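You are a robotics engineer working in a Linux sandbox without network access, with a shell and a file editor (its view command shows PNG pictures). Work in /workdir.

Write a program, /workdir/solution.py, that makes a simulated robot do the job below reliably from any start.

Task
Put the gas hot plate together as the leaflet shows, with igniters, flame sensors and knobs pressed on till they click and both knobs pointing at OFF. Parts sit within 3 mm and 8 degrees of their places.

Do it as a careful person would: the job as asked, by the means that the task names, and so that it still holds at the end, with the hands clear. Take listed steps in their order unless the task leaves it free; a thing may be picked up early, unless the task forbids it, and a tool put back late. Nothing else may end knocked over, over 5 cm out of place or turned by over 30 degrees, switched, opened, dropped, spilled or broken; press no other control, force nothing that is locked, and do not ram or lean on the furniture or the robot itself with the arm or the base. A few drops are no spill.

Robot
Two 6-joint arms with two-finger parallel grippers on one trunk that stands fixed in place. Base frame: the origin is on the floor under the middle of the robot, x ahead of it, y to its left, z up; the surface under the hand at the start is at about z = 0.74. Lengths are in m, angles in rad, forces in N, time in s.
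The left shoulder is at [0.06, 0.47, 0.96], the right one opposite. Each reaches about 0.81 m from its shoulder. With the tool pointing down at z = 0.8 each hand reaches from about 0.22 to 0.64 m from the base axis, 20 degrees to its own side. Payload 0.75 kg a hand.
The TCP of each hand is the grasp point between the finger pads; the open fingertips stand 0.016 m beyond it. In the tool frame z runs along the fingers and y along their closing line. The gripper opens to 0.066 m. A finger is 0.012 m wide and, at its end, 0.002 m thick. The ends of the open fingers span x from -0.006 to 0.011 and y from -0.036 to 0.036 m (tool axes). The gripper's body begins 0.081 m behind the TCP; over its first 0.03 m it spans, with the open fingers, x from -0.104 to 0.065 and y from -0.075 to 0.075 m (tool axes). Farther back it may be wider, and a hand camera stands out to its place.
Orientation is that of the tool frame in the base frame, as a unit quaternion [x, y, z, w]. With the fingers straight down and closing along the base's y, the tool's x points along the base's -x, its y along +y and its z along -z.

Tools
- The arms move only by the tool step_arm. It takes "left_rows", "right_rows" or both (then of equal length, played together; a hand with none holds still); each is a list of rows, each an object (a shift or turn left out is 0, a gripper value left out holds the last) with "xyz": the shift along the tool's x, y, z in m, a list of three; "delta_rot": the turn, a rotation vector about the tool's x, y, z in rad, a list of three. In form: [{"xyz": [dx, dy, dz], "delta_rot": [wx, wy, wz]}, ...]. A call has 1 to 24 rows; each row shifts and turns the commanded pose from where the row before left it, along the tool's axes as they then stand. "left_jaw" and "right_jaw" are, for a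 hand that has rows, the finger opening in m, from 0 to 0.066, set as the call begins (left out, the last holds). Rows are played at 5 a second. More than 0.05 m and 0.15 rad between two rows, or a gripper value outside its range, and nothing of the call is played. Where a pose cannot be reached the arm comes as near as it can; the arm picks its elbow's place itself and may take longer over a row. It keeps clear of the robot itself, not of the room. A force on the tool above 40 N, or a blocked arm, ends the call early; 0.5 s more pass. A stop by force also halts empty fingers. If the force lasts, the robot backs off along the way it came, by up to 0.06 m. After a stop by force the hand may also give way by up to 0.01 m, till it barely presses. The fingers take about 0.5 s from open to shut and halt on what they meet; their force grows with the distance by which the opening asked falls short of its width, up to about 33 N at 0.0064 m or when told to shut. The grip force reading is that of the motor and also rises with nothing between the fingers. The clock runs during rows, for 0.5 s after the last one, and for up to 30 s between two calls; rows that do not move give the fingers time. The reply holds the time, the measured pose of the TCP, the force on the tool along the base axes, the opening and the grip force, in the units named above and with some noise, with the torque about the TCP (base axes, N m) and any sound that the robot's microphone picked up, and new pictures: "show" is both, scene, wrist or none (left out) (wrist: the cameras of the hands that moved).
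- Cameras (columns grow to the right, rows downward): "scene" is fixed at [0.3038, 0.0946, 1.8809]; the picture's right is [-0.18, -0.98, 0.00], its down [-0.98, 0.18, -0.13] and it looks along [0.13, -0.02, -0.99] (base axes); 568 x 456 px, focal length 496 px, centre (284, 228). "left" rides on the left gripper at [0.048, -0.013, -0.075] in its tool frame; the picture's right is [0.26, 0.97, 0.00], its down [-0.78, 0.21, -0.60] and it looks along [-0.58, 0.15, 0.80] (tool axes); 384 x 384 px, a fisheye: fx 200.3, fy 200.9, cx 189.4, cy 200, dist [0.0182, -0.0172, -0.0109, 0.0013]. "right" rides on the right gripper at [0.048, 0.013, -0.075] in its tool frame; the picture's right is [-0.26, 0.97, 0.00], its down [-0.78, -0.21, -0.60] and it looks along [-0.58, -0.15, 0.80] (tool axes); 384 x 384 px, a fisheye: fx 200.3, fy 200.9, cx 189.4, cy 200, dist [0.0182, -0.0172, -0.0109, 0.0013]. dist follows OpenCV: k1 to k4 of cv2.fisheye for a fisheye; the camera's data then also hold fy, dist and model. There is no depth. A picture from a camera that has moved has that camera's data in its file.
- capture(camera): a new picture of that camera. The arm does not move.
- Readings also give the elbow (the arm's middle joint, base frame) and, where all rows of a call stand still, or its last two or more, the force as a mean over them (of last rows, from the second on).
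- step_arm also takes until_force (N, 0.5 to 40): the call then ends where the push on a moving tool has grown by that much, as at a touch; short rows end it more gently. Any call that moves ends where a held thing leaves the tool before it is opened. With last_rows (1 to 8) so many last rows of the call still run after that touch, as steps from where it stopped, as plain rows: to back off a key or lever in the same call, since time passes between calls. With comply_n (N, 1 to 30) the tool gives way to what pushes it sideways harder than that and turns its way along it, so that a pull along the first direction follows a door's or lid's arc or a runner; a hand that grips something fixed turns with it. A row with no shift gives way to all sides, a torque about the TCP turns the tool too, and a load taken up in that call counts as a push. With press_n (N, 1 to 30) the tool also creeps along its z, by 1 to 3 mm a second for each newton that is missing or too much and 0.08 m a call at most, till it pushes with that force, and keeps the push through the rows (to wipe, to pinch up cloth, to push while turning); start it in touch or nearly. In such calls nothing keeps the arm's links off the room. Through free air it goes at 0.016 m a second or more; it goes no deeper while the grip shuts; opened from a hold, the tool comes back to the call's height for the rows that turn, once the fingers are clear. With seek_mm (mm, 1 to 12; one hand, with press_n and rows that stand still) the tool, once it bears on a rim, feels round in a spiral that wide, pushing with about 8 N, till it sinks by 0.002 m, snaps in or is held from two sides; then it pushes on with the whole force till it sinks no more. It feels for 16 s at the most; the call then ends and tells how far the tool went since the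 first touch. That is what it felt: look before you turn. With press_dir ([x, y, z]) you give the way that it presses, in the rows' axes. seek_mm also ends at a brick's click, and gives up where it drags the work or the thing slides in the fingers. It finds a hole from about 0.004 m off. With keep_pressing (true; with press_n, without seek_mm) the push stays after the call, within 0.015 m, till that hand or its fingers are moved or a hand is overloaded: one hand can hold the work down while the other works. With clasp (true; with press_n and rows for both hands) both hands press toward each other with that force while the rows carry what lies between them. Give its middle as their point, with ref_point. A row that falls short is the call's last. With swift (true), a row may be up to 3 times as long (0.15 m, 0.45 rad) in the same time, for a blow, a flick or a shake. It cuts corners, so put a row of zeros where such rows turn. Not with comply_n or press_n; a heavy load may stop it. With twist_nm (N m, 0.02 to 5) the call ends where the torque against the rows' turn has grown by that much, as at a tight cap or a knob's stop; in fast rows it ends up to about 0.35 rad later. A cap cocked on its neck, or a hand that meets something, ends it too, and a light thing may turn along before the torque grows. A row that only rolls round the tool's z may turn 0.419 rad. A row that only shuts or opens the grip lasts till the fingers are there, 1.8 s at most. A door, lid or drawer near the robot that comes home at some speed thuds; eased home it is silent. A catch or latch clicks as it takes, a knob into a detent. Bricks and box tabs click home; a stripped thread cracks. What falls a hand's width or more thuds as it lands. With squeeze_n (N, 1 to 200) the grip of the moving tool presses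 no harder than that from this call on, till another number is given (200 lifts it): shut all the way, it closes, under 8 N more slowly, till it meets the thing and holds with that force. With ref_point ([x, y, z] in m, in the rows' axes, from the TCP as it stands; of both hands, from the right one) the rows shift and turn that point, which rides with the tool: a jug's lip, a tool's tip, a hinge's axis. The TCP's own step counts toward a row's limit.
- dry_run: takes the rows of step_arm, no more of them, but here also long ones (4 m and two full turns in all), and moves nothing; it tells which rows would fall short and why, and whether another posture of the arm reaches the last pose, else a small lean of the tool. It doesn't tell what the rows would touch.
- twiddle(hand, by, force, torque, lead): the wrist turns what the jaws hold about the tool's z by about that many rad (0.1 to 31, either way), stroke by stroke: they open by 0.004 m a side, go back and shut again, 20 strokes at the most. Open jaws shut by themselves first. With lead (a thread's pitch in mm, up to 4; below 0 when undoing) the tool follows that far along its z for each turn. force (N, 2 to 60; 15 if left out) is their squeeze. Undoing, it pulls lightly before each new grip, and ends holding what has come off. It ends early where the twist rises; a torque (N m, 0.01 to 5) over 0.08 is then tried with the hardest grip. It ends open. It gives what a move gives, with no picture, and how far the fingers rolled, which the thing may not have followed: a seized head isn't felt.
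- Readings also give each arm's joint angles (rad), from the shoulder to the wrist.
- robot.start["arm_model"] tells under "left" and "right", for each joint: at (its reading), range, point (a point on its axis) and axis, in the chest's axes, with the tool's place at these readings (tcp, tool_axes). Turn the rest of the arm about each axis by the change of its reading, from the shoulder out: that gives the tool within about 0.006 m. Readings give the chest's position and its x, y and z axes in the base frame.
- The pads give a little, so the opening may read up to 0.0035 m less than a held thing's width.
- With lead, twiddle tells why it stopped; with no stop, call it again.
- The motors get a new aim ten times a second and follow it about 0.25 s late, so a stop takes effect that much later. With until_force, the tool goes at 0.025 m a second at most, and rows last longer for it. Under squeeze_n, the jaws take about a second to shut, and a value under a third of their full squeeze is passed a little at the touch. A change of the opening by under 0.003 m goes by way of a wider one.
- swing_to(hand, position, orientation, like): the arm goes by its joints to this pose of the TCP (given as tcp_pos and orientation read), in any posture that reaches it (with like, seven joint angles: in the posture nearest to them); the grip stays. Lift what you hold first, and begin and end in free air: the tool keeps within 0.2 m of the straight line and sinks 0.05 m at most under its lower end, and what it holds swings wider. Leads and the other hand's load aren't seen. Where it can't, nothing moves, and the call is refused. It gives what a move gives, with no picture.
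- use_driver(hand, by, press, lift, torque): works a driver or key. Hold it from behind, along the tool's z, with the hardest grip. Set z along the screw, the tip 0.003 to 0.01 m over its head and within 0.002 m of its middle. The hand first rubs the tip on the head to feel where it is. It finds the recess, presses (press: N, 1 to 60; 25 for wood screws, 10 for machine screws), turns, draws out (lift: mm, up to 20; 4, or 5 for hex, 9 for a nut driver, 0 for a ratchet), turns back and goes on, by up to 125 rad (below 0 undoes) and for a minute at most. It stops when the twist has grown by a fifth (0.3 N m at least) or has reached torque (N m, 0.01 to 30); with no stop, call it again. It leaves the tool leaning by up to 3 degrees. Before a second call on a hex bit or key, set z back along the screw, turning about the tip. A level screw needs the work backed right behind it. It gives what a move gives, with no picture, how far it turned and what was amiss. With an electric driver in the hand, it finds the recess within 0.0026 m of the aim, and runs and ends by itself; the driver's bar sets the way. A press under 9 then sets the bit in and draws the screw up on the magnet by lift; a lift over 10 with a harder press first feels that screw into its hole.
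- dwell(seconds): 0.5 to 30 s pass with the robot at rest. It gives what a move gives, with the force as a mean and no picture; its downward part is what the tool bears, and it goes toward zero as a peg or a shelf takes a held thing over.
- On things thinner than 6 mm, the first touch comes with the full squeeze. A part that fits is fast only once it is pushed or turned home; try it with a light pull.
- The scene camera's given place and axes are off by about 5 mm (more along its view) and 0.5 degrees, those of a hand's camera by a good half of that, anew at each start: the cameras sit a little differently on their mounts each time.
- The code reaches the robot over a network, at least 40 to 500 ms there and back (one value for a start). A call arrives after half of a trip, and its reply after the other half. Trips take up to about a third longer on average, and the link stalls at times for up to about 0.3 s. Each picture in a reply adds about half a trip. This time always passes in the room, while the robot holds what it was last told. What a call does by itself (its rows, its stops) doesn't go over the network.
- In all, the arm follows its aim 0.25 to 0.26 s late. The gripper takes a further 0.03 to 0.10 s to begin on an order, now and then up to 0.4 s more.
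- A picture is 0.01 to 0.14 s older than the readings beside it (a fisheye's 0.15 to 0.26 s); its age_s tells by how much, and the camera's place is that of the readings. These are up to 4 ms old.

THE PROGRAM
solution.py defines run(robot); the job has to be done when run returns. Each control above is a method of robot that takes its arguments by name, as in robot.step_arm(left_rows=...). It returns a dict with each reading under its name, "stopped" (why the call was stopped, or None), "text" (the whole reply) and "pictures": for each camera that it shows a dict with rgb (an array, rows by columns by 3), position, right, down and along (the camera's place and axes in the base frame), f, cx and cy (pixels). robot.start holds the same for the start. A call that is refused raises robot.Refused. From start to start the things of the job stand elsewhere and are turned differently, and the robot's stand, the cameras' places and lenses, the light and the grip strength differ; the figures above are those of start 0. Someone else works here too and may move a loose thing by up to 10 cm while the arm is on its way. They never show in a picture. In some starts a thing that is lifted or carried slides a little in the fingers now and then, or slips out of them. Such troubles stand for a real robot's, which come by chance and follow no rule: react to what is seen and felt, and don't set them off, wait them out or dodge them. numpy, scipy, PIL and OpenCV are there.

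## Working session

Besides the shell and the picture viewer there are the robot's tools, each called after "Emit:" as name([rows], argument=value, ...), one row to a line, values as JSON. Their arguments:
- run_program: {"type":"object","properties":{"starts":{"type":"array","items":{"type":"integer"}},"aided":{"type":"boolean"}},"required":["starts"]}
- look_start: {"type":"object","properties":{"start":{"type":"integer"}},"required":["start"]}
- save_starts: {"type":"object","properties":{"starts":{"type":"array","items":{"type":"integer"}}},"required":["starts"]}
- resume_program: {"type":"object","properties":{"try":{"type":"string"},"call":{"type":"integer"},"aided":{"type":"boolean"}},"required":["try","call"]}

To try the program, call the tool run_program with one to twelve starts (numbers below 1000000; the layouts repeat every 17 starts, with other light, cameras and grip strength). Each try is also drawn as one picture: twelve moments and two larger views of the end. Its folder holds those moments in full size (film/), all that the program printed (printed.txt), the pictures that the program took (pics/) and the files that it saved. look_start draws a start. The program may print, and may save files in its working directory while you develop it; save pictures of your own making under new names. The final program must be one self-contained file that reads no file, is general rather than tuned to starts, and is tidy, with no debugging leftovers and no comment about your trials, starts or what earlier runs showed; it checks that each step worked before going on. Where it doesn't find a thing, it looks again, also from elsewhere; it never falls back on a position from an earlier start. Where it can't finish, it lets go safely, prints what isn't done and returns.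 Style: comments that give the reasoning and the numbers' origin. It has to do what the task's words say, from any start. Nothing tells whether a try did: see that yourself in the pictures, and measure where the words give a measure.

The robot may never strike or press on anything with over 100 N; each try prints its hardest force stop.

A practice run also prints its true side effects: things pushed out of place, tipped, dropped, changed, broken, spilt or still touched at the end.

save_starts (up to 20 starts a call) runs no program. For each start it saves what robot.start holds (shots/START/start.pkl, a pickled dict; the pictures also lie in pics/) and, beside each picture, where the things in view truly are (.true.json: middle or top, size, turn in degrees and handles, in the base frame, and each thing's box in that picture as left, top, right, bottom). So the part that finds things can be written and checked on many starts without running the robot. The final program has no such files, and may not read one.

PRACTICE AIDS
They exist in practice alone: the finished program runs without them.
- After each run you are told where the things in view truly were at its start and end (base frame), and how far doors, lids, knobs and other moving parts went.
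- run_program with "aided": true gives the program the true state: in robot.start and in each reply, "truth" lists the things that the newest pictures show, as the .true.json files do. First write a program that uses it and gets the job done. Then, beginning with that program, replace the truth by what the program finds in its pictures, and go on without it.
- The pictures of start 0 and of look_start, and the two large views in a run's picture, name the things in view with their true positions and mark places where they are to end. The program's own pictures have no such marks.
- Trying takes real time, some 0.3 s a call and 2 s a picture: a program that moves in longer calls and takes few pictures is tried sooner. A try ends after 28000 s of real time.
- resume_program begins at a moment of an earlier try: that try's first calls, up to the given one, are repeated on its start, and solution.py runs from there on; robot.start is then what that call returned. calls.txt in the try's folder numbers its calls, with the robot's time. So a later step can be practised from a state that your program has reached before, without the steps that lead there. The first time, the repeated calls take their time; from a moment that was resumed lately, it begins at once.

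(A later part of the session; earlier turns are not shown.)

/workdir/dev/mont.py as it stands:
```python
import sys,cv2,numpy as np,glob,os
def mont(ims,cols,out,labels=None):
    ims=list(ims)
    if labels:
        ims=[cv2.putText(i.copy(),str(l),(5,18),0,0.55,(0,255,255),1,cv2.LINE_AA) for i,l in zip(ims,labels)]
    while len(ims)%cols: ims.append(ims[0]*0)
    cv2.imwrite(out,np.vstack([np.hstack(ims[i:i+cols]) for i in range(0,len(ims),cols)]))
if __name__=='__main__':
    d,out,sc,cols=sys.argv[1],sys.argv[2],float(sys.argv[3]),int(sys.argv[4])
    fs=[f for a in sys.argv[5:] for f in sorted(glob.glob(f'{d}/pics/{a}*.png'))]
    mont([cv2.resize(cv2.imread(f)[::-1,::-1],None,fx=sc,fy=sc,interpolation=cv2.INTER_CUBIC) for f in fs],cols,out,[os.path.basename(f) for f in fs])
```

View /workdir/tmp/a.png

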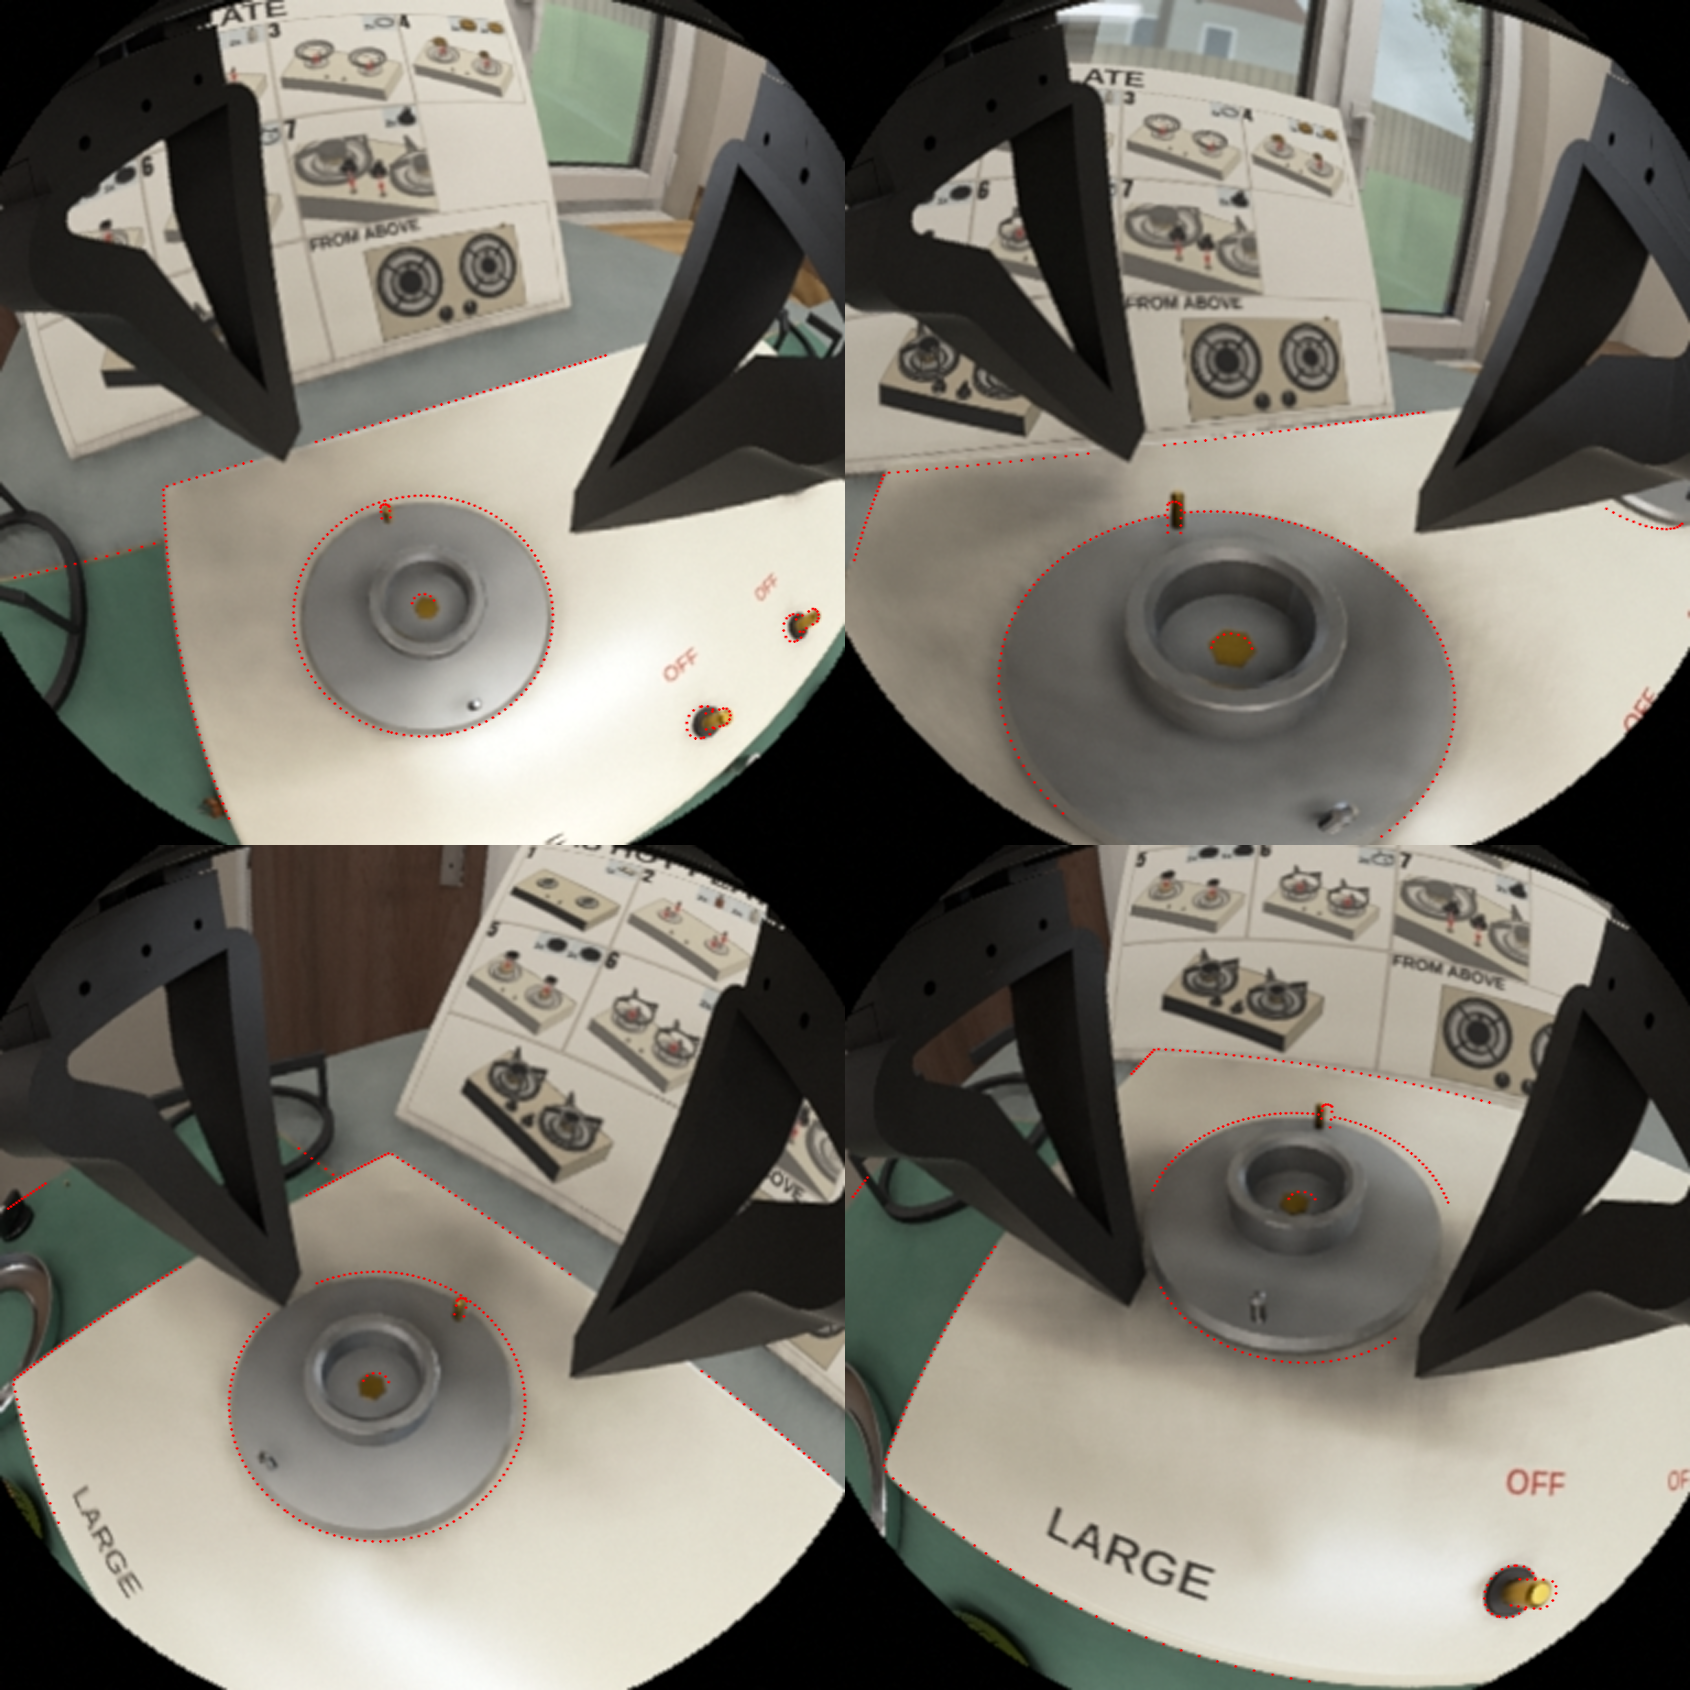

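```bash
cd /workdir && ls -la . dev runs tmp | head -120 && wc -l dev/*.py
```

```text
.:
total 52
drwxr-xr-x  8 agent agent 4096 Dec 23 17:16 .
drwxr-xr-x 22 root  root  4096 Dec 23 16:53 ..
drwxr-xr-x  2 agent agent 4096 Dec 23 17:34 dev
-rw-r--r--  1 agent agent  606 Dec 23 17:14 ov.py
-rw-r--r--  1 agent agent  235 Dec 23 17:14 ov2.py
drwxr-xr-x  2 agent agent 4096 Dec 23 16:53 pics
drwxr-xr-x  9 agent agent 4096 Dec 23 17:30 runs
drwxr-xr-x 19 agent agent 4096 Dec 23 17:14 shots
-rw-r--r--  1 agent agent 5523 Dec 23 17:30 solution.py
drwxr-xr-x  3 agent agent 4096 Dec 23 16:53 start0
drwxr-xr-x  2 agent agent 4096 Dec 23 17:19 tmp
-rw-r--r--  1 agent agent  535 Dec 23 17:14 tr.py

dev:
total 64
drwxr-xr-x 2 agent agent  4096 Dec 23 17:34 .
drwxr-xr-x 8 agent agent  4096 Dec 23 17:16 ..
-rw-r--r-- 1 agent agent  1967 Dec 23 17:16 e1.py
-rw-r--r-- 1 agent agent  2381 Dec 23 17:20 e2.py
-rw-r--r-- 1 agent agent   506 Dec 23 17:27 e3.py
-rw-r--r-- 1 agent agent  1044 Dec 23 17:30 e4.py
-rw-r--r-- 1 agent agent  1545 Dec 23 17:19 kin.py
-rw-r--r-- 1 agent agent  1838 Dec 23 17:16 lib0.py
-rw-r--r-- 1 agent agent  2934 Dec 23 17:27 lib1.py
-rw-r--r-- 1 agent agent   683 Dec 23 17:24 mlog.py
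-rw-r--r-- 1 agent agent   687 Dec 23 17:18 mont.py
-rw-r--r-- 1 agent agent  1014 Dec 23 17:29 plot.py
-rw-r--r-- 1 agent agent  1327 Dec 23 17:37 shapes.py
-rw-r--r-- 1 agent agent 11281 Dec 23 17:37 vis.py

runs:
total 36
drwxr-xr-x 9 agent agent 4096 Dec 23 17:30 .
drwxr-xr-x 8 agent agent 4096 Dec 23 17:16 ..
drwxr-xr-x 3 agent agent 4096 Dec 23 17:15 002_start9
drwxr-xr-x 4 agent agent 4096 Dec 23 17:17 003_start0
drwxr-xr-x 4 agent agent 4096 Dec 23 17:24 004_start4
drwxr-xr-x 4 agent agent 4096 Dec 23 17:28 005_start1
drwxr-xr-x 4 agent agent 4096 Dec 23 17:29 005_start2
drwxr-xr-x 4 agent agent 4096 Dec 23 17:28 005_start4
drwxr-xr-x 4 agent agent 4096 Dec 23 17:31 006_start4

tmp:
total 10644
drwxr-xr-x 2 agent agent    4096 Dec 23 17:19 .
drwxr-xr-x 8 agent agent    4096 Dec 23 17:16 ..
-rw-r--r-- 1 agent agent 2777657 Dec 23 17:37 a.png
-rw-r--r-- 1 agent agent 1521492 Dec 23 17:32 b.png
-rw-r--r-- 1 agent agent 2258643 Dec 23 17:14 ov0.png
-rw-r--r-- 1 agent agent 2384085 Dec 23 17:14 ov1.png
-rw-r--r-- 1 agent agent 1930821 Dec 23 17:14 ov2.png
-rw-r--r-- 1 agent agent     680 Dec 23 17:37 t.py
   30 dev/e1.py
   40 dev/e2.py
   13 dev/e3.py
   23 dev/e4.py
   35 dev/kin.py
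   36 dev/lib0.py
   55 dev/lib1.py
   17 dev/mlog.py
   11 dev/mont.py
   18 dev/plot.py
   15 dev/shapes.py
  186 dev/vis.py
  479 total
```

```bash
cd /workdir && cat dev/kin.py dev/lib1.py dev/shapes.py dev/mlog.py
```

```text
import numpy as np
from scipy.spatial.transform import Rotation as Rot
def rot(v):
    v=np.asarray(v,float);a=np.linalg.norm(v)
    if a<1e-12: return np.eye(3)
    k=v/a;K=np.array([[0,-k[2],k[1]],[k[2],0,-k[0]],[-k[1],k[0],0]])
    return np.eye(3)+np.sin(a)*K+(1-np.cos(a))*K@K
def rvec(R): return Rot.from_matrix(R).as_rotvec()
J=[0,1,3,4,5,6]
class Arm:
    def __init__(s,start,h):
        m=start['arm_model'][h]; C=np.array(start['chest axes']).T; c=np.array(start['chest position'])
        s.q0=np.array(m['at'])[J]; s.lim=np.array(m['range'])[J]
        s.P=np.array(m['point'])[J]+c; A=np.array(m['axis'])[J]; s.A=A/np.linalg.norm(A,axis=1)[:,None]
        s.p0=np.array(m['tcp'])+c; s.R0=Rot.from_matrix(np.array(m['tool_axes']).T).as_matrix()
    def fk(s,q,jac=False):
        R=np.eye(3);t=np.zeros(3);ax=[];pt=[]
        for a,p,d in zip(s.A,s.P,q-s.q0):
            ax.append(R@a);pt.append(R@p+t)
            Q=rot(a*d);t=t+R@(p-Q@p);R=R@Q
        p=R@s.p0+t
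        if jac:
            ax=np.array(ax);pt=np.array(pt)
            return p,R@s.R0,np.vstack([np.cross(ax,p-pt).T,ax.T]),pt,ax
        return p,R@s.R0
    def ik(s,p,R,q,n=40):
        q=np.array(q,float)
        for i in range(n):
            a,A,Jm,_,_=s.fk(q,True)
            e=np.r_[p-a,rvec(R@A.T)*0.2]
            if np.linalg.norm(e)<1e-6: break
            Jm[3:]*=0.2
            d=Jm.T@np.linalg.solve(Jm@Jm.T+(1e-6+0.05*e@e)*np.eye(6),e)
            q=np.clip(q+d*min(1,0.4/np.abs(d).max()),s.lim[:,0],s.lim[:,1])
        return q,np.linalg.norm(e)
import pickle, time
np.set_printoptions(precision=4, suppress=True, linewidth=160)
DOWN=np.diag([-1.,1,-1])
def rz(a): return rot([0,0,a])
def ry(a): return rot([0,a,0])
def rx(a): return rot([a,0,0])
D=np.pi/180
def ori(head,tilt=0,roll=0): return rz(head*D)@ry(-tilt*D)@DOWN@rz(roll*D)
class B:
    def __init__(s,robot):
        s.r=robot; s.last=robot.start; s.log=[]
        s.arm={h:Arm(robot.start,h) for h in ('left','right')}
        s.cmd={h:s.pose(h) for h in s.arm}
        s.qc={h:s.arm[h].ik(*s.cmd[h],s.q(h))[0] for h in s.arm}
    def q(s,h): return np.array(s.last[h+'_joint angles'])[J]
    def pose(s,h):
        return np.array(s.last[h+'_tcp_pos']),Rot.from_quat(s.last[h+'_orientation']).as_matrix()
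    def radial(s,h,p):
        d=np.array(p)-s.arm[h].P[1]; return np.degrees(np.arctan2(d[1],d[0]))
    def reach(s,h,p,R): return np.linalg.norm(np.array(p)-0.1997*R[:,2]-s.arm[h].P[1])
    def move(s,h,p,R,show='none',step=0.045,tag='',still=0,**kw):
        p=np.array(p,float); a=s.arm[h]
        if s.reach(h,p,R)>0.603:
            print(tag,'UNREACHABLE',s.reach(h,p,R)); return None
        p0,R0=s.cmd[h]; w=rvec(R0.T@R)
        n=max(1,int(np.ceil(max(np.linalg.norm(p-p0)/step,np.linalg.norm(w)/0.14))))
        rows=[];pc,Rc=p0,R0;q=s.qc[h]
        for i in range(1,n+1):
            pi=p0+(p-p0)*i/n;Ri=R0@rot(w*i/n)
            d=pi-0.1997*Ri[:,2]-a.P[1];L=np.linalg.norm(d)
            if L>0.603: pi=pi-d*(1-0.603/L)
            q,e=a.ik(pi,Ri,q)
            if e>1e-4: print('ik fail',e,q)
            rows.append({'xyz':[float(v) for v in Rc.T@(pi-pc)],'delta_rot':[float(v) for v in rvec(Rc.T@Ri)]})
            pc,Rc=pi,Ri
        rows+=[{'xyz':[0,0,0]}]*still
        while rows:
            part,rows=rows[:24],rows[24:]
            s.last=s.r.step_arm(**{h+'_rows':part},show=show if not rows else 'none',**kw)
            if s.last['stopped']: break
        s.cmd[h]=(p,R); s.qc[h]=q
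        if 'now the measured' in s.last['text']:
            s.cmd[h]=s.pose(h); s.qc[h]=a.ik(*s.cmd[h],s.q(h))[0]
        pq,Q=s.pose(h)
        extra=[l for l in s.last['text'].split('\n') if not l.startswith(('clock','left_','right_','chest','left joints','right joints'))]
        print(tag,h,'t',s.last['clock'],'cmd',p,'err',((pq-p)*1000).round(1),'dq',((s.q(h)-q)*1000).round(0),'F',s.last[h+'_wrist_force'],'w',s.last[h+'_gripper_width'],s.last['stopped'],extra)
        s.log.append((tag,h,p,R,q,dict(s.last)))
        return s.last
    def view(s,h,p,head=None,tilt=0,roll=0,tag='',show='wrist',still=2,**kw):
        hd=s.radial(h,p) if head is None else head
        while s.reach(h,p,ori(hd,tilt,roll))>0.598 and tilt<80: tilt+=2
        return s.move(h,p,ori(hd,tilt,roll),show=show,tag=tag,still=still,**kw)
    def cap(s,c,tag=''):
        r=s.r.capture(camera=c); s.log.append((tag,c,None,None,None,dict(r))); return r
    def save(s,name='log.pkl'): pickle.dump(s.log,open(name,'wb'))
from vis import *
G=dict(bx=13.,by=95.,R=42.,zd=4.,Rn=18.,zn=18.,riL=13.5,riS=10.,pr=34.,pinr=1.5,zp=13.,sx=-71.,sy=30.,wr=6.,wz=1.5,sr=3.,sz=14.,hx=95.,hy=180.,hz=-54.,zi=6.,jr=3.6,lip=3.,ez=-0.7,zb=-60.,mx=163.,my=423.,ox=-55.,oy=0.)
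def case_shape(g=G):
    S=[Box((-g['hx'],-g['hy'],-g['lip']),(g['hx'],g['hy'],g['ez']),LIGHT,use='t'),Box((-g['hx']+.5,-g['hy']+.5,g['hz']),(g['hx']-.5,g['hy']-.5,-g['lip']),use='')]
    for sg,ri in ((1,g['riL']),(-1,g['riS'])):
        c=(g['bx'],sg*g['by'])
        S.append(Lathe([(0,0),(g['R'],0),(g['R'],g['zd']),(0,g['zd'])],DARK,at=c))
        S.append(Lathe([(0,0),(g['Rn'],0),(g['Rn'],g['zn']),(ri,g['zn']),(ri,g['zi']-1),(0,g['zi']-1)],rims=(),walls=(),at=c))
        S.append(Lathe([(0,0),(g['jr'],g['zi']-1),(g['jr'],g['zi']),(0,g['zi'])],BRASS,at=c,walls=()))
        S.append(Lathe([(0,g['zd']),(g['pinr'],g['zd']),(g['pinr'],g['zp']),(0,g['zp'])],BRASS,at=(g['bx']+g['pr'],sg*g['by'])))
        S.append(Lathe([(0,0),(g['wr'],0),(g['wr'],g['wz']),(0,g['wz'])],DARK,at=(g['sx'],sg*g['sy'])))
        S.append(Lathe([(0,g['wz']),(g['sr'],g['wz']),(g['sr'],g['sz']),(0,g['sz'])],BRASS,at=(g['sx'],sg*g['sy'])))
    return S
def board_shape(g=G):
    return [Box((g['ox']-g['mx'],g['oy']-g['my'],g['zb']-0.1),(g['ox']+g['mx'],g['oy']+g['my'],g['zb']),GREEN,use='',creases='t')]
import sys,pickle,cv2,numpy as np
sys.path.insert(0,'/workdir/dev')
from mont import mont
def pics(d):
    L=pickle.load(open(d+'/log.pkl','rb'));out=[]
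    for e in L:
        r=e[-1]
        for c,p in r['pictures'].items():
            out.append((e[0],c,p,r,e))
    return out
if __name__=='__main__':
    d,out,sc,cols=sys.argv[1],sys.argv[2],float(sys.argv[3]),int(sys.argv[4])
    P=pics(d)
    if len(sys.argv)==5: print([(i,p[0],p[1]) for i,p in enumerate(P)])
    else:
        idx=[int(a) for a in sys.argv[5:]]
        mont([cv2.resize(P[i][2]['rgb'][::-1,::-1,::-1],None,fx=sc,fy=sc,interpolation=cv2.INTER_CUBIC) for i in idx],cols,out,[f'{i} {P[i][0]}' for i in idx])
```

```bash
cd /workdir && cat dev/vis.py
```

```text
import cv2, numpy as np
from kin import rot, rvec, Rot
MM=1e-3
Z=np.array([0.,0,1])
def frame(R=np.eye(3),p=(0,0,0)):
    T=np.eye(4);T[:3,:3]=R;T[:3,3]=p;return T
def inv(T): return frame(T[:3,:3].T,-T[:3,:3].T@T[:3,3])
def at(T,P): return np.asarray(P)@T[:3,:3].T+T[:3,3]
def twist(x): return frame(rot(x[3:6]),x[:3])
def about(x,c):
    Q=rot(x[3:6]);return frame(Q,c+x[:3]-Q@c)
def unit(v): return v/np.maximum(np.linalg.norm(v,axis=-1,keepdims=True),1e-12)
ANY,DARK,LIGHT,GREEN,BRASS,COPPER=range(6)
TONES=np.array([[0,0,0],[-.33,-.33,-.33],[.33,.33,.33],[-1,1,0],[.5,.3,-.8],[1,-1,0]],np.float32)
class View:
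    def __init__(s,pic):
        s.pic=pic;s.mask=None
        s.T=frame(Rot.from_matrix(np.array([pic['right'],pic['down'],pic['along']]).T).as_matrix(),pic['position'])
        s.f=np.array([pic['f'],pic.get('fy',pic['f'])]);s.c=np.array([pic['cx'],pic['cy']])-0.5
        s.k=np.array(pic['dist']) if pic.get('model')=='fisheye' else None
        s.rgb=pic['rgb'];s.h,s.w=s.rgb.shape[:2];s._g={}
    def grad(s,blur):
        if blur not in s._g:
            im=cv2.GaussianBlur(s.rgb.astype(np.float32),(0,0),blur);k=np.hypot(blur,0.9)*1.25
            s._g[blur]=(cv2.Sobel(im,-1,1,0,ksize=1)*k,cv2.Sobel(im,-1,0,1,ksize=1)*k,im)
        return s._g[blur]
    def px(s,P):
        if s.k is None: return P[...,:2]/np.maximum(P[...,2:],1e-3)*s.f+s.c
        r=np.maximum(np.hypot(P[...,0],P[...,1]),1e-9);t=np.minimum(np.arctan2(r,P[...,2]),1.5);t2=t*t
        d=t*(1+t2*(s.k[0]+t2*(s.k[1]+t2*(s.k[2]+t2*s.k[3]))))
        return P[...,:2]*(d/r)[...,None]*s.f+s.c
    def ray(s,uv):
        m=(np.asarray(uv,float)-s.c)/s.f
        if s.k is None: return unit(np.concatenate([m,np.ones_like(m[...,:1])],-1))
        d=np.maximum(np.linalg.norm(m,axis=-1),1e-9);t=d.copy()
        for _ in range(8):
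            t2=t*t;t=np.minimum(d/(1+t2*(s.k[0]+t2*(s.k[1]+t2*(s.k[2]+t2*s.k[3])))),1.5)
        return np.concatenate([m*(np.sin(t)/d)[...,None],np.cos(t)[...,None]],-1)
    def inside(s,uv,m=3):
        ok=(uv[...,0]>m)&(uv[...,1]>m)&(uv[...,0]<s.w-1-m)&(uv[...,1]<s.h-1-m)
        if s.k is not None: ok&=np.linalg.norm(uv-s.c,axis=-1)<212-m
        if s.mask is not None:
            i=np.clip(np.rint(uv).astype(int),0,[s.w-1,s.h-1]);ok&=~s.mask[i[...,1],i[...,0]]
        return ok
def sample(im,uv):
    uv=uv.astype(np.float32)
    return cv2.remap(im,uv[...,0],uv[...,1],cv2.INTER_LINEAR,borderMode=cv2.BORDER_REPLICATE)
class Lathe:
    """profile (r,z) in mm runs from the bottom outward, up and inward.
    rims: circles that count where they are the outline; creases: circles that always count; walls: segments whose sides count."""
    def __init__(s,profile,tone=ANY,rims=None,walls=None,creases=(),at=(0,0),axis=np.eye(3)):
        s.p=np.array(profile,float)*MM;s.c=np.array([at[0],at[1],0.])*MM;s.tone=tone;s.creases=creases
        d=unit(np.diff(s.p,axis=0));s.n=np.c_[d[:,1],-d[:,0]]
        s.rims=range(1,len(s.p)-1) if rims is None else rims
        s.walls=[i for i in range(len(s.n)) if s.n[i,0]>0.1] if walls is None else walls
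    def edges(s,eye,gap):
        out=[];e=eye-s.c
        for i in sorted({*s.rims,*s.creases}):
            r,z=s.p[i];n0,n1=s.n[i-1],s.n[i];n=unit(n0+n1)
            a=np.linspace(0,2*np.pi,int(np.clip(2*np.pi*r/gap,12,160)),endpoint=False)
            u=np.c_[np.cos(a),np.sin(a),0*a];w=np.c_[u@e-r,e[2]-z+0*a]
            sil=((w@n0>0)!=(w@n1>0))&(i in s.rims);k=sil|(i in s.creases);u=u[k]
            out.append((s.c+r*u+z*Z,np.cross(Z,u),n[0]*u+n[1]*Z,np.where(sil[k],s.tone,ANY),np.full(len(u),i)))
        for i in s.walls:
            (r0,z0),(r1,z1)=s.p[i:i+2];nr,nz=s.n[i]
            c=(r0-nz*(e[2]-z0)/nr)/max(np.hypot(e[0],e[1]),1e-9)
            if abs(c)<1:
                k=max(1,int(np.hypot(r1-r0,z1-z0)*np.hypot(e[0],e[1])/np.linalg.norm(e)/gap+.5));t=((np.arange(k)+0.5)/k)[:,None]
                for a in np.arctan2(e[1],e[0])+np.array([-1,1])*np.arccos(c):
                    u=np.array([np.cos(a),np.sin(a),0]);d=(r1-r0)*u+(z1-z0)*Z
                    out.append((s.c+r0*u+z0*Z+t*d,np.tile(unit(d),(k,1)),np.tile(nr*u+nz*Z,(k,1)),np.full(k,s.tone),np.full(k,50+i)))
        return out
    def hides(s,P,eye):
        p=(P-s.c)[:,None];d=(eye-P)[:,None];r0,z0=s.p[:-1].T;dr,dz=np.diff(s.p,axis=0).T
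        dz=np.where(np.abs(dz)<1e-6,1e-6,dz);dd=np.where(np.abs(d[...,2])<1e-7,1e-7,d[...,2])
        t0=(z0-p[...,2])/dd;t1=dz/dd
        x0=p[...,:2]+t0[...,None]*d[...,:2];x1=t1[...,None]*d[...,:2]
        a=(x1*x1).sum(-1)-dr*dr;b=(x0*x1).sum(-1)-r0*dr;c=(x0*x0).sum(-1)-r0*r0
        q=b*b-a*c;hit=np.zeros(q.shape,bool);a=np.where(np.abs(a)<1e-14,1e-14,a)
        for sg in (-1,1):
            u=(-b+sg*np.sqrt(np.maximum(q,0)))/a;t=t0+u*t1
            hit|=(q>=0)&(u>=0)&(u<=1)&(t>0)&(t<1)
        return hit.any(1)
class Box:
    def __init__(s,lo,hi,tone=ANY,yaw=0,use='tbv',creases=''):
        lo,hi=np.array(lo)*MM,np.array(hi)*MM
        s.R=rot(Z*np.radians(yaw));s.m=(lo+hi)/2;s.h=(hi-lo)/2;s.use=use;s.tone=tone;s.creases=creases;s.c=s.R@s.m
    def edges(s,eye,gap):
        out=[];I=np.eye(3);e=eye@s.R-s.m
        for k in range(3):
            i,j=[a for a in range(3) if a!=k];n=int(np.clip(2*s.h[k]/gap,2,100));t=((np.arange(n)+0.5)/n*2-1)[:,None]
            for si in (-1,1):
                for sj in (-1,1):
                    kind='v' if k==2 else 'bt'[sj>0]
                    if kind in s.creases or kind in s.use and (si*e[i]>s.h[i])!=(sj*e[j]>s.h[j]):
                        o=si*I[i]+sj*I[j];N=si*I[i] if kind in s.creases and k<2 else unit(o)
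                        out.append(((s.m+o*s.h+t*s.h[k]*I[k])@s.R.T,np.tile(s.R[:,k],(n,1)),np.tile(s.R@unit(N+0.01*o),(n,1)),np.full(n,s.tone),np.full(n,k*4+(si>0)*2+(sj>0))))
        return out
    def hides(s,P,eye):
        p=P@s.R-s.m;d=(eye-P)@s.R;d=np.where(np.abs(d)<1e-9,1e-9,d)
        a,b=(-s.h-p)/d,(s.h-p)/d
        return np.maximum(np.minimum(a,b).max(1),0)<np.minimum(np.maximum(a,b).min(1),1)
class Edges:
    """the visible edge points of some things in one view, in the frame T"""
    def __init__(s,view,Tc,things,T,hide=(),gap=3.0):
        s.view=view;s.A=inv(Tc);E=[]
        for m,(shape,Ts) in enumerate(things):
            eye=at(inv(T@Ts),Tc[:3,3])
            for k,b in enumerate(shape):
                for P,Tn,N,tone,ID in b.edges(eye,gap*np.linalg.norm(eye-b.c)/view.f[0]):
                    E.append((at(Ts,P),Tn@Ts[:3,:3].T,N@Ts[:3,:3].T,tone,ID+100*k+10000*m))
        P,Tn,N,tone,ID=[np.concatenate(a) for a in zip(*E)]
        A=s.A@T;uv=view.px(at(A,P));k=np.flatnonzero(view.inside(uv));s.all=len(P)
        for shape,To in [(sh,T@t) for sh,t in things]+list(hide):
            eye=at(inv(To),Tc[:3,3]);B=inv(To)@T
            for b in shape:
                if len(k): k=k[~b.hides(at(B,P[k]+0.15*MM*N[k]),eye)]
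        s.P,s.tone,s.id,s.uv=P[k],tone[k],ID[k],uv[k]
        t=unit(view.px(at(A,s.P+1e-5*Tn[k]))-s.uv);n=np.c_[t[:,1],-t[:,0]]
        s.n=n*np.where(((view.px(at(A,s.P+1e-5*N[k]))-s.uv)*n).sum(1)<0,-1,1)[:,None];s.t=t
    def contrast(s,q,blur):
        gx,gy,_=s.view.grad(blur);gx,gy=sample(gx,q),sample(gy,q)
        g=gx*s.n[:,None,:1]+gy*s.n[:,None,1:];h=gx*s.t[:,None,:1]+gy*s.t[:,None,1:]
        w=TONES[s.tone][:,None];a=(s.tone==ANY)[:,None]
        return np.where(a,np.linalg.norm(g,axis=-1)*.58,-(g*w).sum(-1)),np.where(a,np.linalg.norm(h,axis=-1)*.58,np.abs((h*w).sum(-1)))
    def jac(s,T,c):
        X=at(T,s.P);u=s.view.px(at(s.A,X))
        G=np.stack([(s.view.px(at(s.A,X+1e-5*a))-u)/1e-5 for a in np.eye(3)],-1)
        return u,np.concatenate([G,np.cross((X-c)[:,None],G)],-1)
    def measure(s,span):
        d=np.arange(-span-1,span+1.01,0.5);q=s.uv[:,None]+d[None,:,None]*s.n[:,None]
        g,h=np.mean([s.contrast(q+k*s.t[:,None],0.7) for k in (-.8,.8)],0)
        m=g[:,1:-1];peak=(m>=g[:,:-2])&(m>g[:,2:])&(m>1.3*h[:,1:-1])
        sc=np.where(peak,np.sqrt(np.maximum(m,0))*np.exp(-0.5*(d[1:-1]/(0.7*span))**2),0)
        i=sc.argmax(1)+1;k=np.arange(len(i));a,b,c=g[k,i-1],g[k,i],g[k,i+1]
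        s.off=d[i]+0.25*np.clip((a-c)/np.minimum(a-2*b+c,-1e-6),-1,1)
        s.hit=s.uv+s.n*s.off[:,None];b=np.where(sc.max(1)>0,b,0);s.g=b;s.w=b*b/(b*b+100)
def edges_of(views,things,T,hide=(),gap=3.0):
    return [e for e in (Edges(v,Tc,things,T,hide,gap) for v,Tc in views) if len(e.P)]
def search(views,things,T,cov,pivot=None,hide=(),blurs=(4,3,2,1.2),n=500,gap=5.0):
    rng=np.random.default_rng(0);c=T[:3,3] if pivot is None else pivot
    E=edges_of(views,things,T,hide,gap)
    if not E: return T
    UJ=[e.jac(T,c) for e in E];mean=np.zeros(6);C=cov;W=np.linalg.inv(cov);best=mean[None]
    for blur in np.repeat(blurs,2):
        X=np.vstack([best,mean+rng.standard_normal((n,6))@np.linalg.cholesky(C+1e-3*cov).T])
        sc=-0.5*((X@W)*X).sum(1)
        for e,(u,Jm) in zip(E,UJ):
            g,h=e.contrast(u[:,None]+(Jm@X.T).transpose(0,2,1),blur);g=np.maximum(g-0.7*h,0)
            sc=sc+(g/(g+20)).sum(0)
        best=X[np.argsort(-sc)[:n//20]];mean=best.mean(0);C=1.3*np.cov(best.T)
    return about(best[0],c)@T
def align(views,things,T,cov,spans=(4,3,2,1.5),pivot=None,hide=(),gap=3.0,T0=None):
    T0=T if T0 is None else T0;W=np.linalg.inv(cov);c0=T0[:3,3] if pivot is None else pivot;H=W;q=0
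    for span in spans:
        E=edges_of(views,things,T,hide,gap)
        if not E: return T,0,W
        for e in E: e.measure(span)
        for it in range(3):
            c=at(T@inv(T0),c0);H=W.copy();b=-W@np.r_[c-c0,rvec(T[:3,:3]@T0[:3,:3].T)];good=0
            for e in E:
                u,Jm=e.jac(T,c);r=((e.hit-u)*e.n).sum(1);Jm=np.einsum('ij,ijk->ik',e.n,Jm)
                w=e.w/(1+(r/(0.45*span))**2)**2
                H+=Jm.T@(Jm*w[:,None]);b+=Jm.T@(w*r);good+=(e.w*(np.abs(r)<1.2)).sum()
            T=about(np.linalg.solve(H,b),c)@T
        q=good/sum(len(e.P) for e in E)
    return T,q,H
def cov6(p,r): return np.diag(np.r_[np.broadcast_to(p,3)*MM,np.radians(np.broadcast_to(r,3))]**2)
def draw(view,Tc,things,sc=3,im=None,col=(0,0,255),gap=3.0,hide=()):
    if im is None: im=cv2.resize(view.rgb[:,:,::-1],None,fx=sc,fy=sc,interpolation=cv2.INTER_CUBIC)
    for u in Edges(view,Tc,things,np.eye(4),hide,gap).uv: cv2.circle(im,tuple(np.rint(((u+.5)*sc-.5)*16).astype(int)),12,col,-1,cv2.LINE_AA,4)
    return im
FINGER=[np.array([(9,0,16),(-1,0,16),(9,1.5,16),(-1,1.5,16),(23.5,4,-42),(25,17.5,-43),(-21,5,-59),(-21,24,-59),(-6,21.5,-38)]),
        np.array([(x,y,z) for y in (5,24) for x,z in ((23,-42),(30,-49),(31.5,-55),(30,-60),(24,-75),(-21,-59),(-12,-75))])]
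def finger_mask(view,M,w,grow=3):
    m=np.zeros((view.h,view.w),np.uint8);t=np.linspace(0,1,7)[:,None,None,None]
    for sg in (-1,1):
        for F in FINGER:
            V=(F*MM+[0,w/2,0])*[1,sg,1];Q=(V[:,None]*t+V[None]*(1-t)).reshape(-1,3)
            cv2.fillConvexPoly(m,cv2.convexHull(np.rint(view.px(at(inv(M),Q))).astype(np.int32)),1)
    m[372:]=1
    return cv2.dilate(m,cv2.getStructuringElement(cv2.MORPH_ELLIPSE,(2*grow+1,)*2))>0
def hand_view(pic,r,h):
    v=View(pic);v.tool=frame(Rot.from_quat(r[h+'_orientation']).as_matrix(),r[h+'_tcp_pos']);v.hand=h
    v.M=inv(v.tool)@v.T;v.jaw=r[h+'_gripper_width'];v.q=np.array(r[h+'_joint angles'])[[0,1,3,4,5,6]]
    v.mask=finger_mask(v,v.M,v.jaw,6);return v
```

```bash
cd /workdir && cat tmp/t.py; python3 dev/mlog.py runs/004_start4 tmp/a.png 1.5 3 1 6 8 10 12 14; cat shots/4/pics/*scene*.true.json | head -80; ls shots/4/pics
```

```text
import sys;sys.path.insert(0,'dev')
from mlog import *
from shapes import *
import time
np.set_printoptions(precision=2, suppress=True, linewidth=160)
P=pics('runs/004_start4')
C=frame(p=(0.505,0.01,0.812));S=case_shape()+board_shape()
ims=[]
for i in (7,9,12,14,1,6,8,10,11,13):
    v=hand_view(P[i][2],P[i][3],P[i][1])
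    t=time.time();th=[(S,np.eye(4))];pv=v.T[:3,3]
    T=search([(v,v.T)],th,C,cov6(6,2.5),pv)
    T,q,H=align([(v,v.T)],th,T,cov6(6,2.5),pivot=pv,T0=C)
    Tc=C@inv(T)@v.T
    print(i,q,(Tc[:3,3]-v.T[:3,3])*1000,np.degrees(rvec(Tc[:3,:3]@v.T[:3,:3].T)),time.time()-t)
    im=draw(v,Tc,[(S,C)],sc=2.2)
    ims.append(im[::-1,::-1])
mont(ims[:4],2,'tmp/a.png')
{"time_s": 0.0, "things": [{"name": "chrome drip ring", "centre": [0.36, 0.29, 0.759], "size": [0.128, 0.125, 0.014], "yaw": -90.0, "tilt": 0, "foot_top_z": [0.752, 0.766], "box": [181, 280, 204, 330]}, {"name": "large burner head", "centre": [0.34, 0.17, 0.764], "size": [0.054, 0.054, 0.024], "yaw": -90.0, "tilt": 0, "foot_top_z": [0.752, 0.776], "box": [249, 280, 268, 300]}, {"name": "large burner cap", "centre": [0.34, -0.068, 0.759], "size": [0.056, 0.056, 0.015], "yaw": -90.0, "tilt": 0, "foot_top_z": [0.752, 0.767], "box": [332, 229, 355, 252]}, {"name": "iron grate", "centre": [0.586, 0.347, 0.779], "size": [0.148, 0.148, 0.054], "yaw": -150.0, "tilt": 0, "foot_top_z": [0.752, 0.806], "box": [110, 203, 176, 267]}, {"name": "chrome drip ring", "centre": [0.411, -0.258, 0.759], "size": [0.128, 0.125, 0.014], "yaw": 179.0, "tilt": 0, "foot_top_z": [0.752, 0.766], "box": [369, 156, 418, 190]}, {"name": "small burner head", "centre": [0.41, -0.367, 0.764], "size": [0.042, 0.042, 0.024], "yaw": -4.0, "tilt": 0, "foot_top_z": [0.752, 0.776], "box": [424, 150, 442, 168]}, {"name": "small burner cap", "centre": [0.286, 0.045, 0.759], "size": [0.044, 0.044, 0.015], "yaw": -46.0, "tilt": 0, "foot_top_z": [0.752, 0.767], "box": [305, 273, 323, 292]}, {"name": "iron grate", "centre": [0.61, -0.296, 0.779], "size": [0.148, 0.148, 0.054], "yaw": 163.0, "tilt": 0, "foot_top_z": [0.752, 0.806], "box": [337, 79, 395, 138]}, {"name":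 "white igniter", "centre": [0.355, 0.091, 0.766], "size": [0.01, 0.01, 0.028], "yaw": 162.0, "tilt": 0, "foot_top_z": [0.752, 0.78]}, {"name": "burner knob", "centre": [0.397, 0.395, 0.763], "size": [0.036, 0.036, 0.023], "yaw": 144.0, "tilt": 0, "foot_top_z": [0.752, 0.775], "box": [153, 306, 170, 322]}, {"name": "white igniter", "centre": [0.38, 0.003, 0.766], "size": [0.01, 0.01, 0.028], "yaw": 73.0, "tilt": 0, "foot_top_z": [0.752, 0.78]}, {"name": "copper flame sensor", "centre": [0.496, -0.404, 0.766], "size": [0.01, 0.01, 0.029], "yaw": 29.0, "tilt": 0, "foot_top_z": [0.752, 0.781]}, {"name": "burner knob", "centre": [0.289, -0.383, 0.763], "size": [0.036, 0.036, 0.023], "yaw": -105.0, "tilt": 0, "foot_top_z": [0.752, 0.775]}, {"name": "hot plate case", "centre": [0.505, 0.01, 0.791], "size": [0.36, 0.19, 0.078], "yaw": -90.0, "tilt": 0, "foot_top_z": [0.752, 0.83], "box": [198, 128, 366, 251]}, {"name": "hot plate job board", "centre": [0.45, 0.01, 0.748], "size": [0.85, 0.33, 0.017], "yaw": -90.0, "tilt": 0, "foot_top_z": [0.74, 0.757], "box": [109, 90, 461, 365]}]}000_left.json
000_left.png
000_left.true.json
000_right.json
000_right.png
000_right.true.json
000_scene.json
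000_scene.png
000_scene.true.json
```

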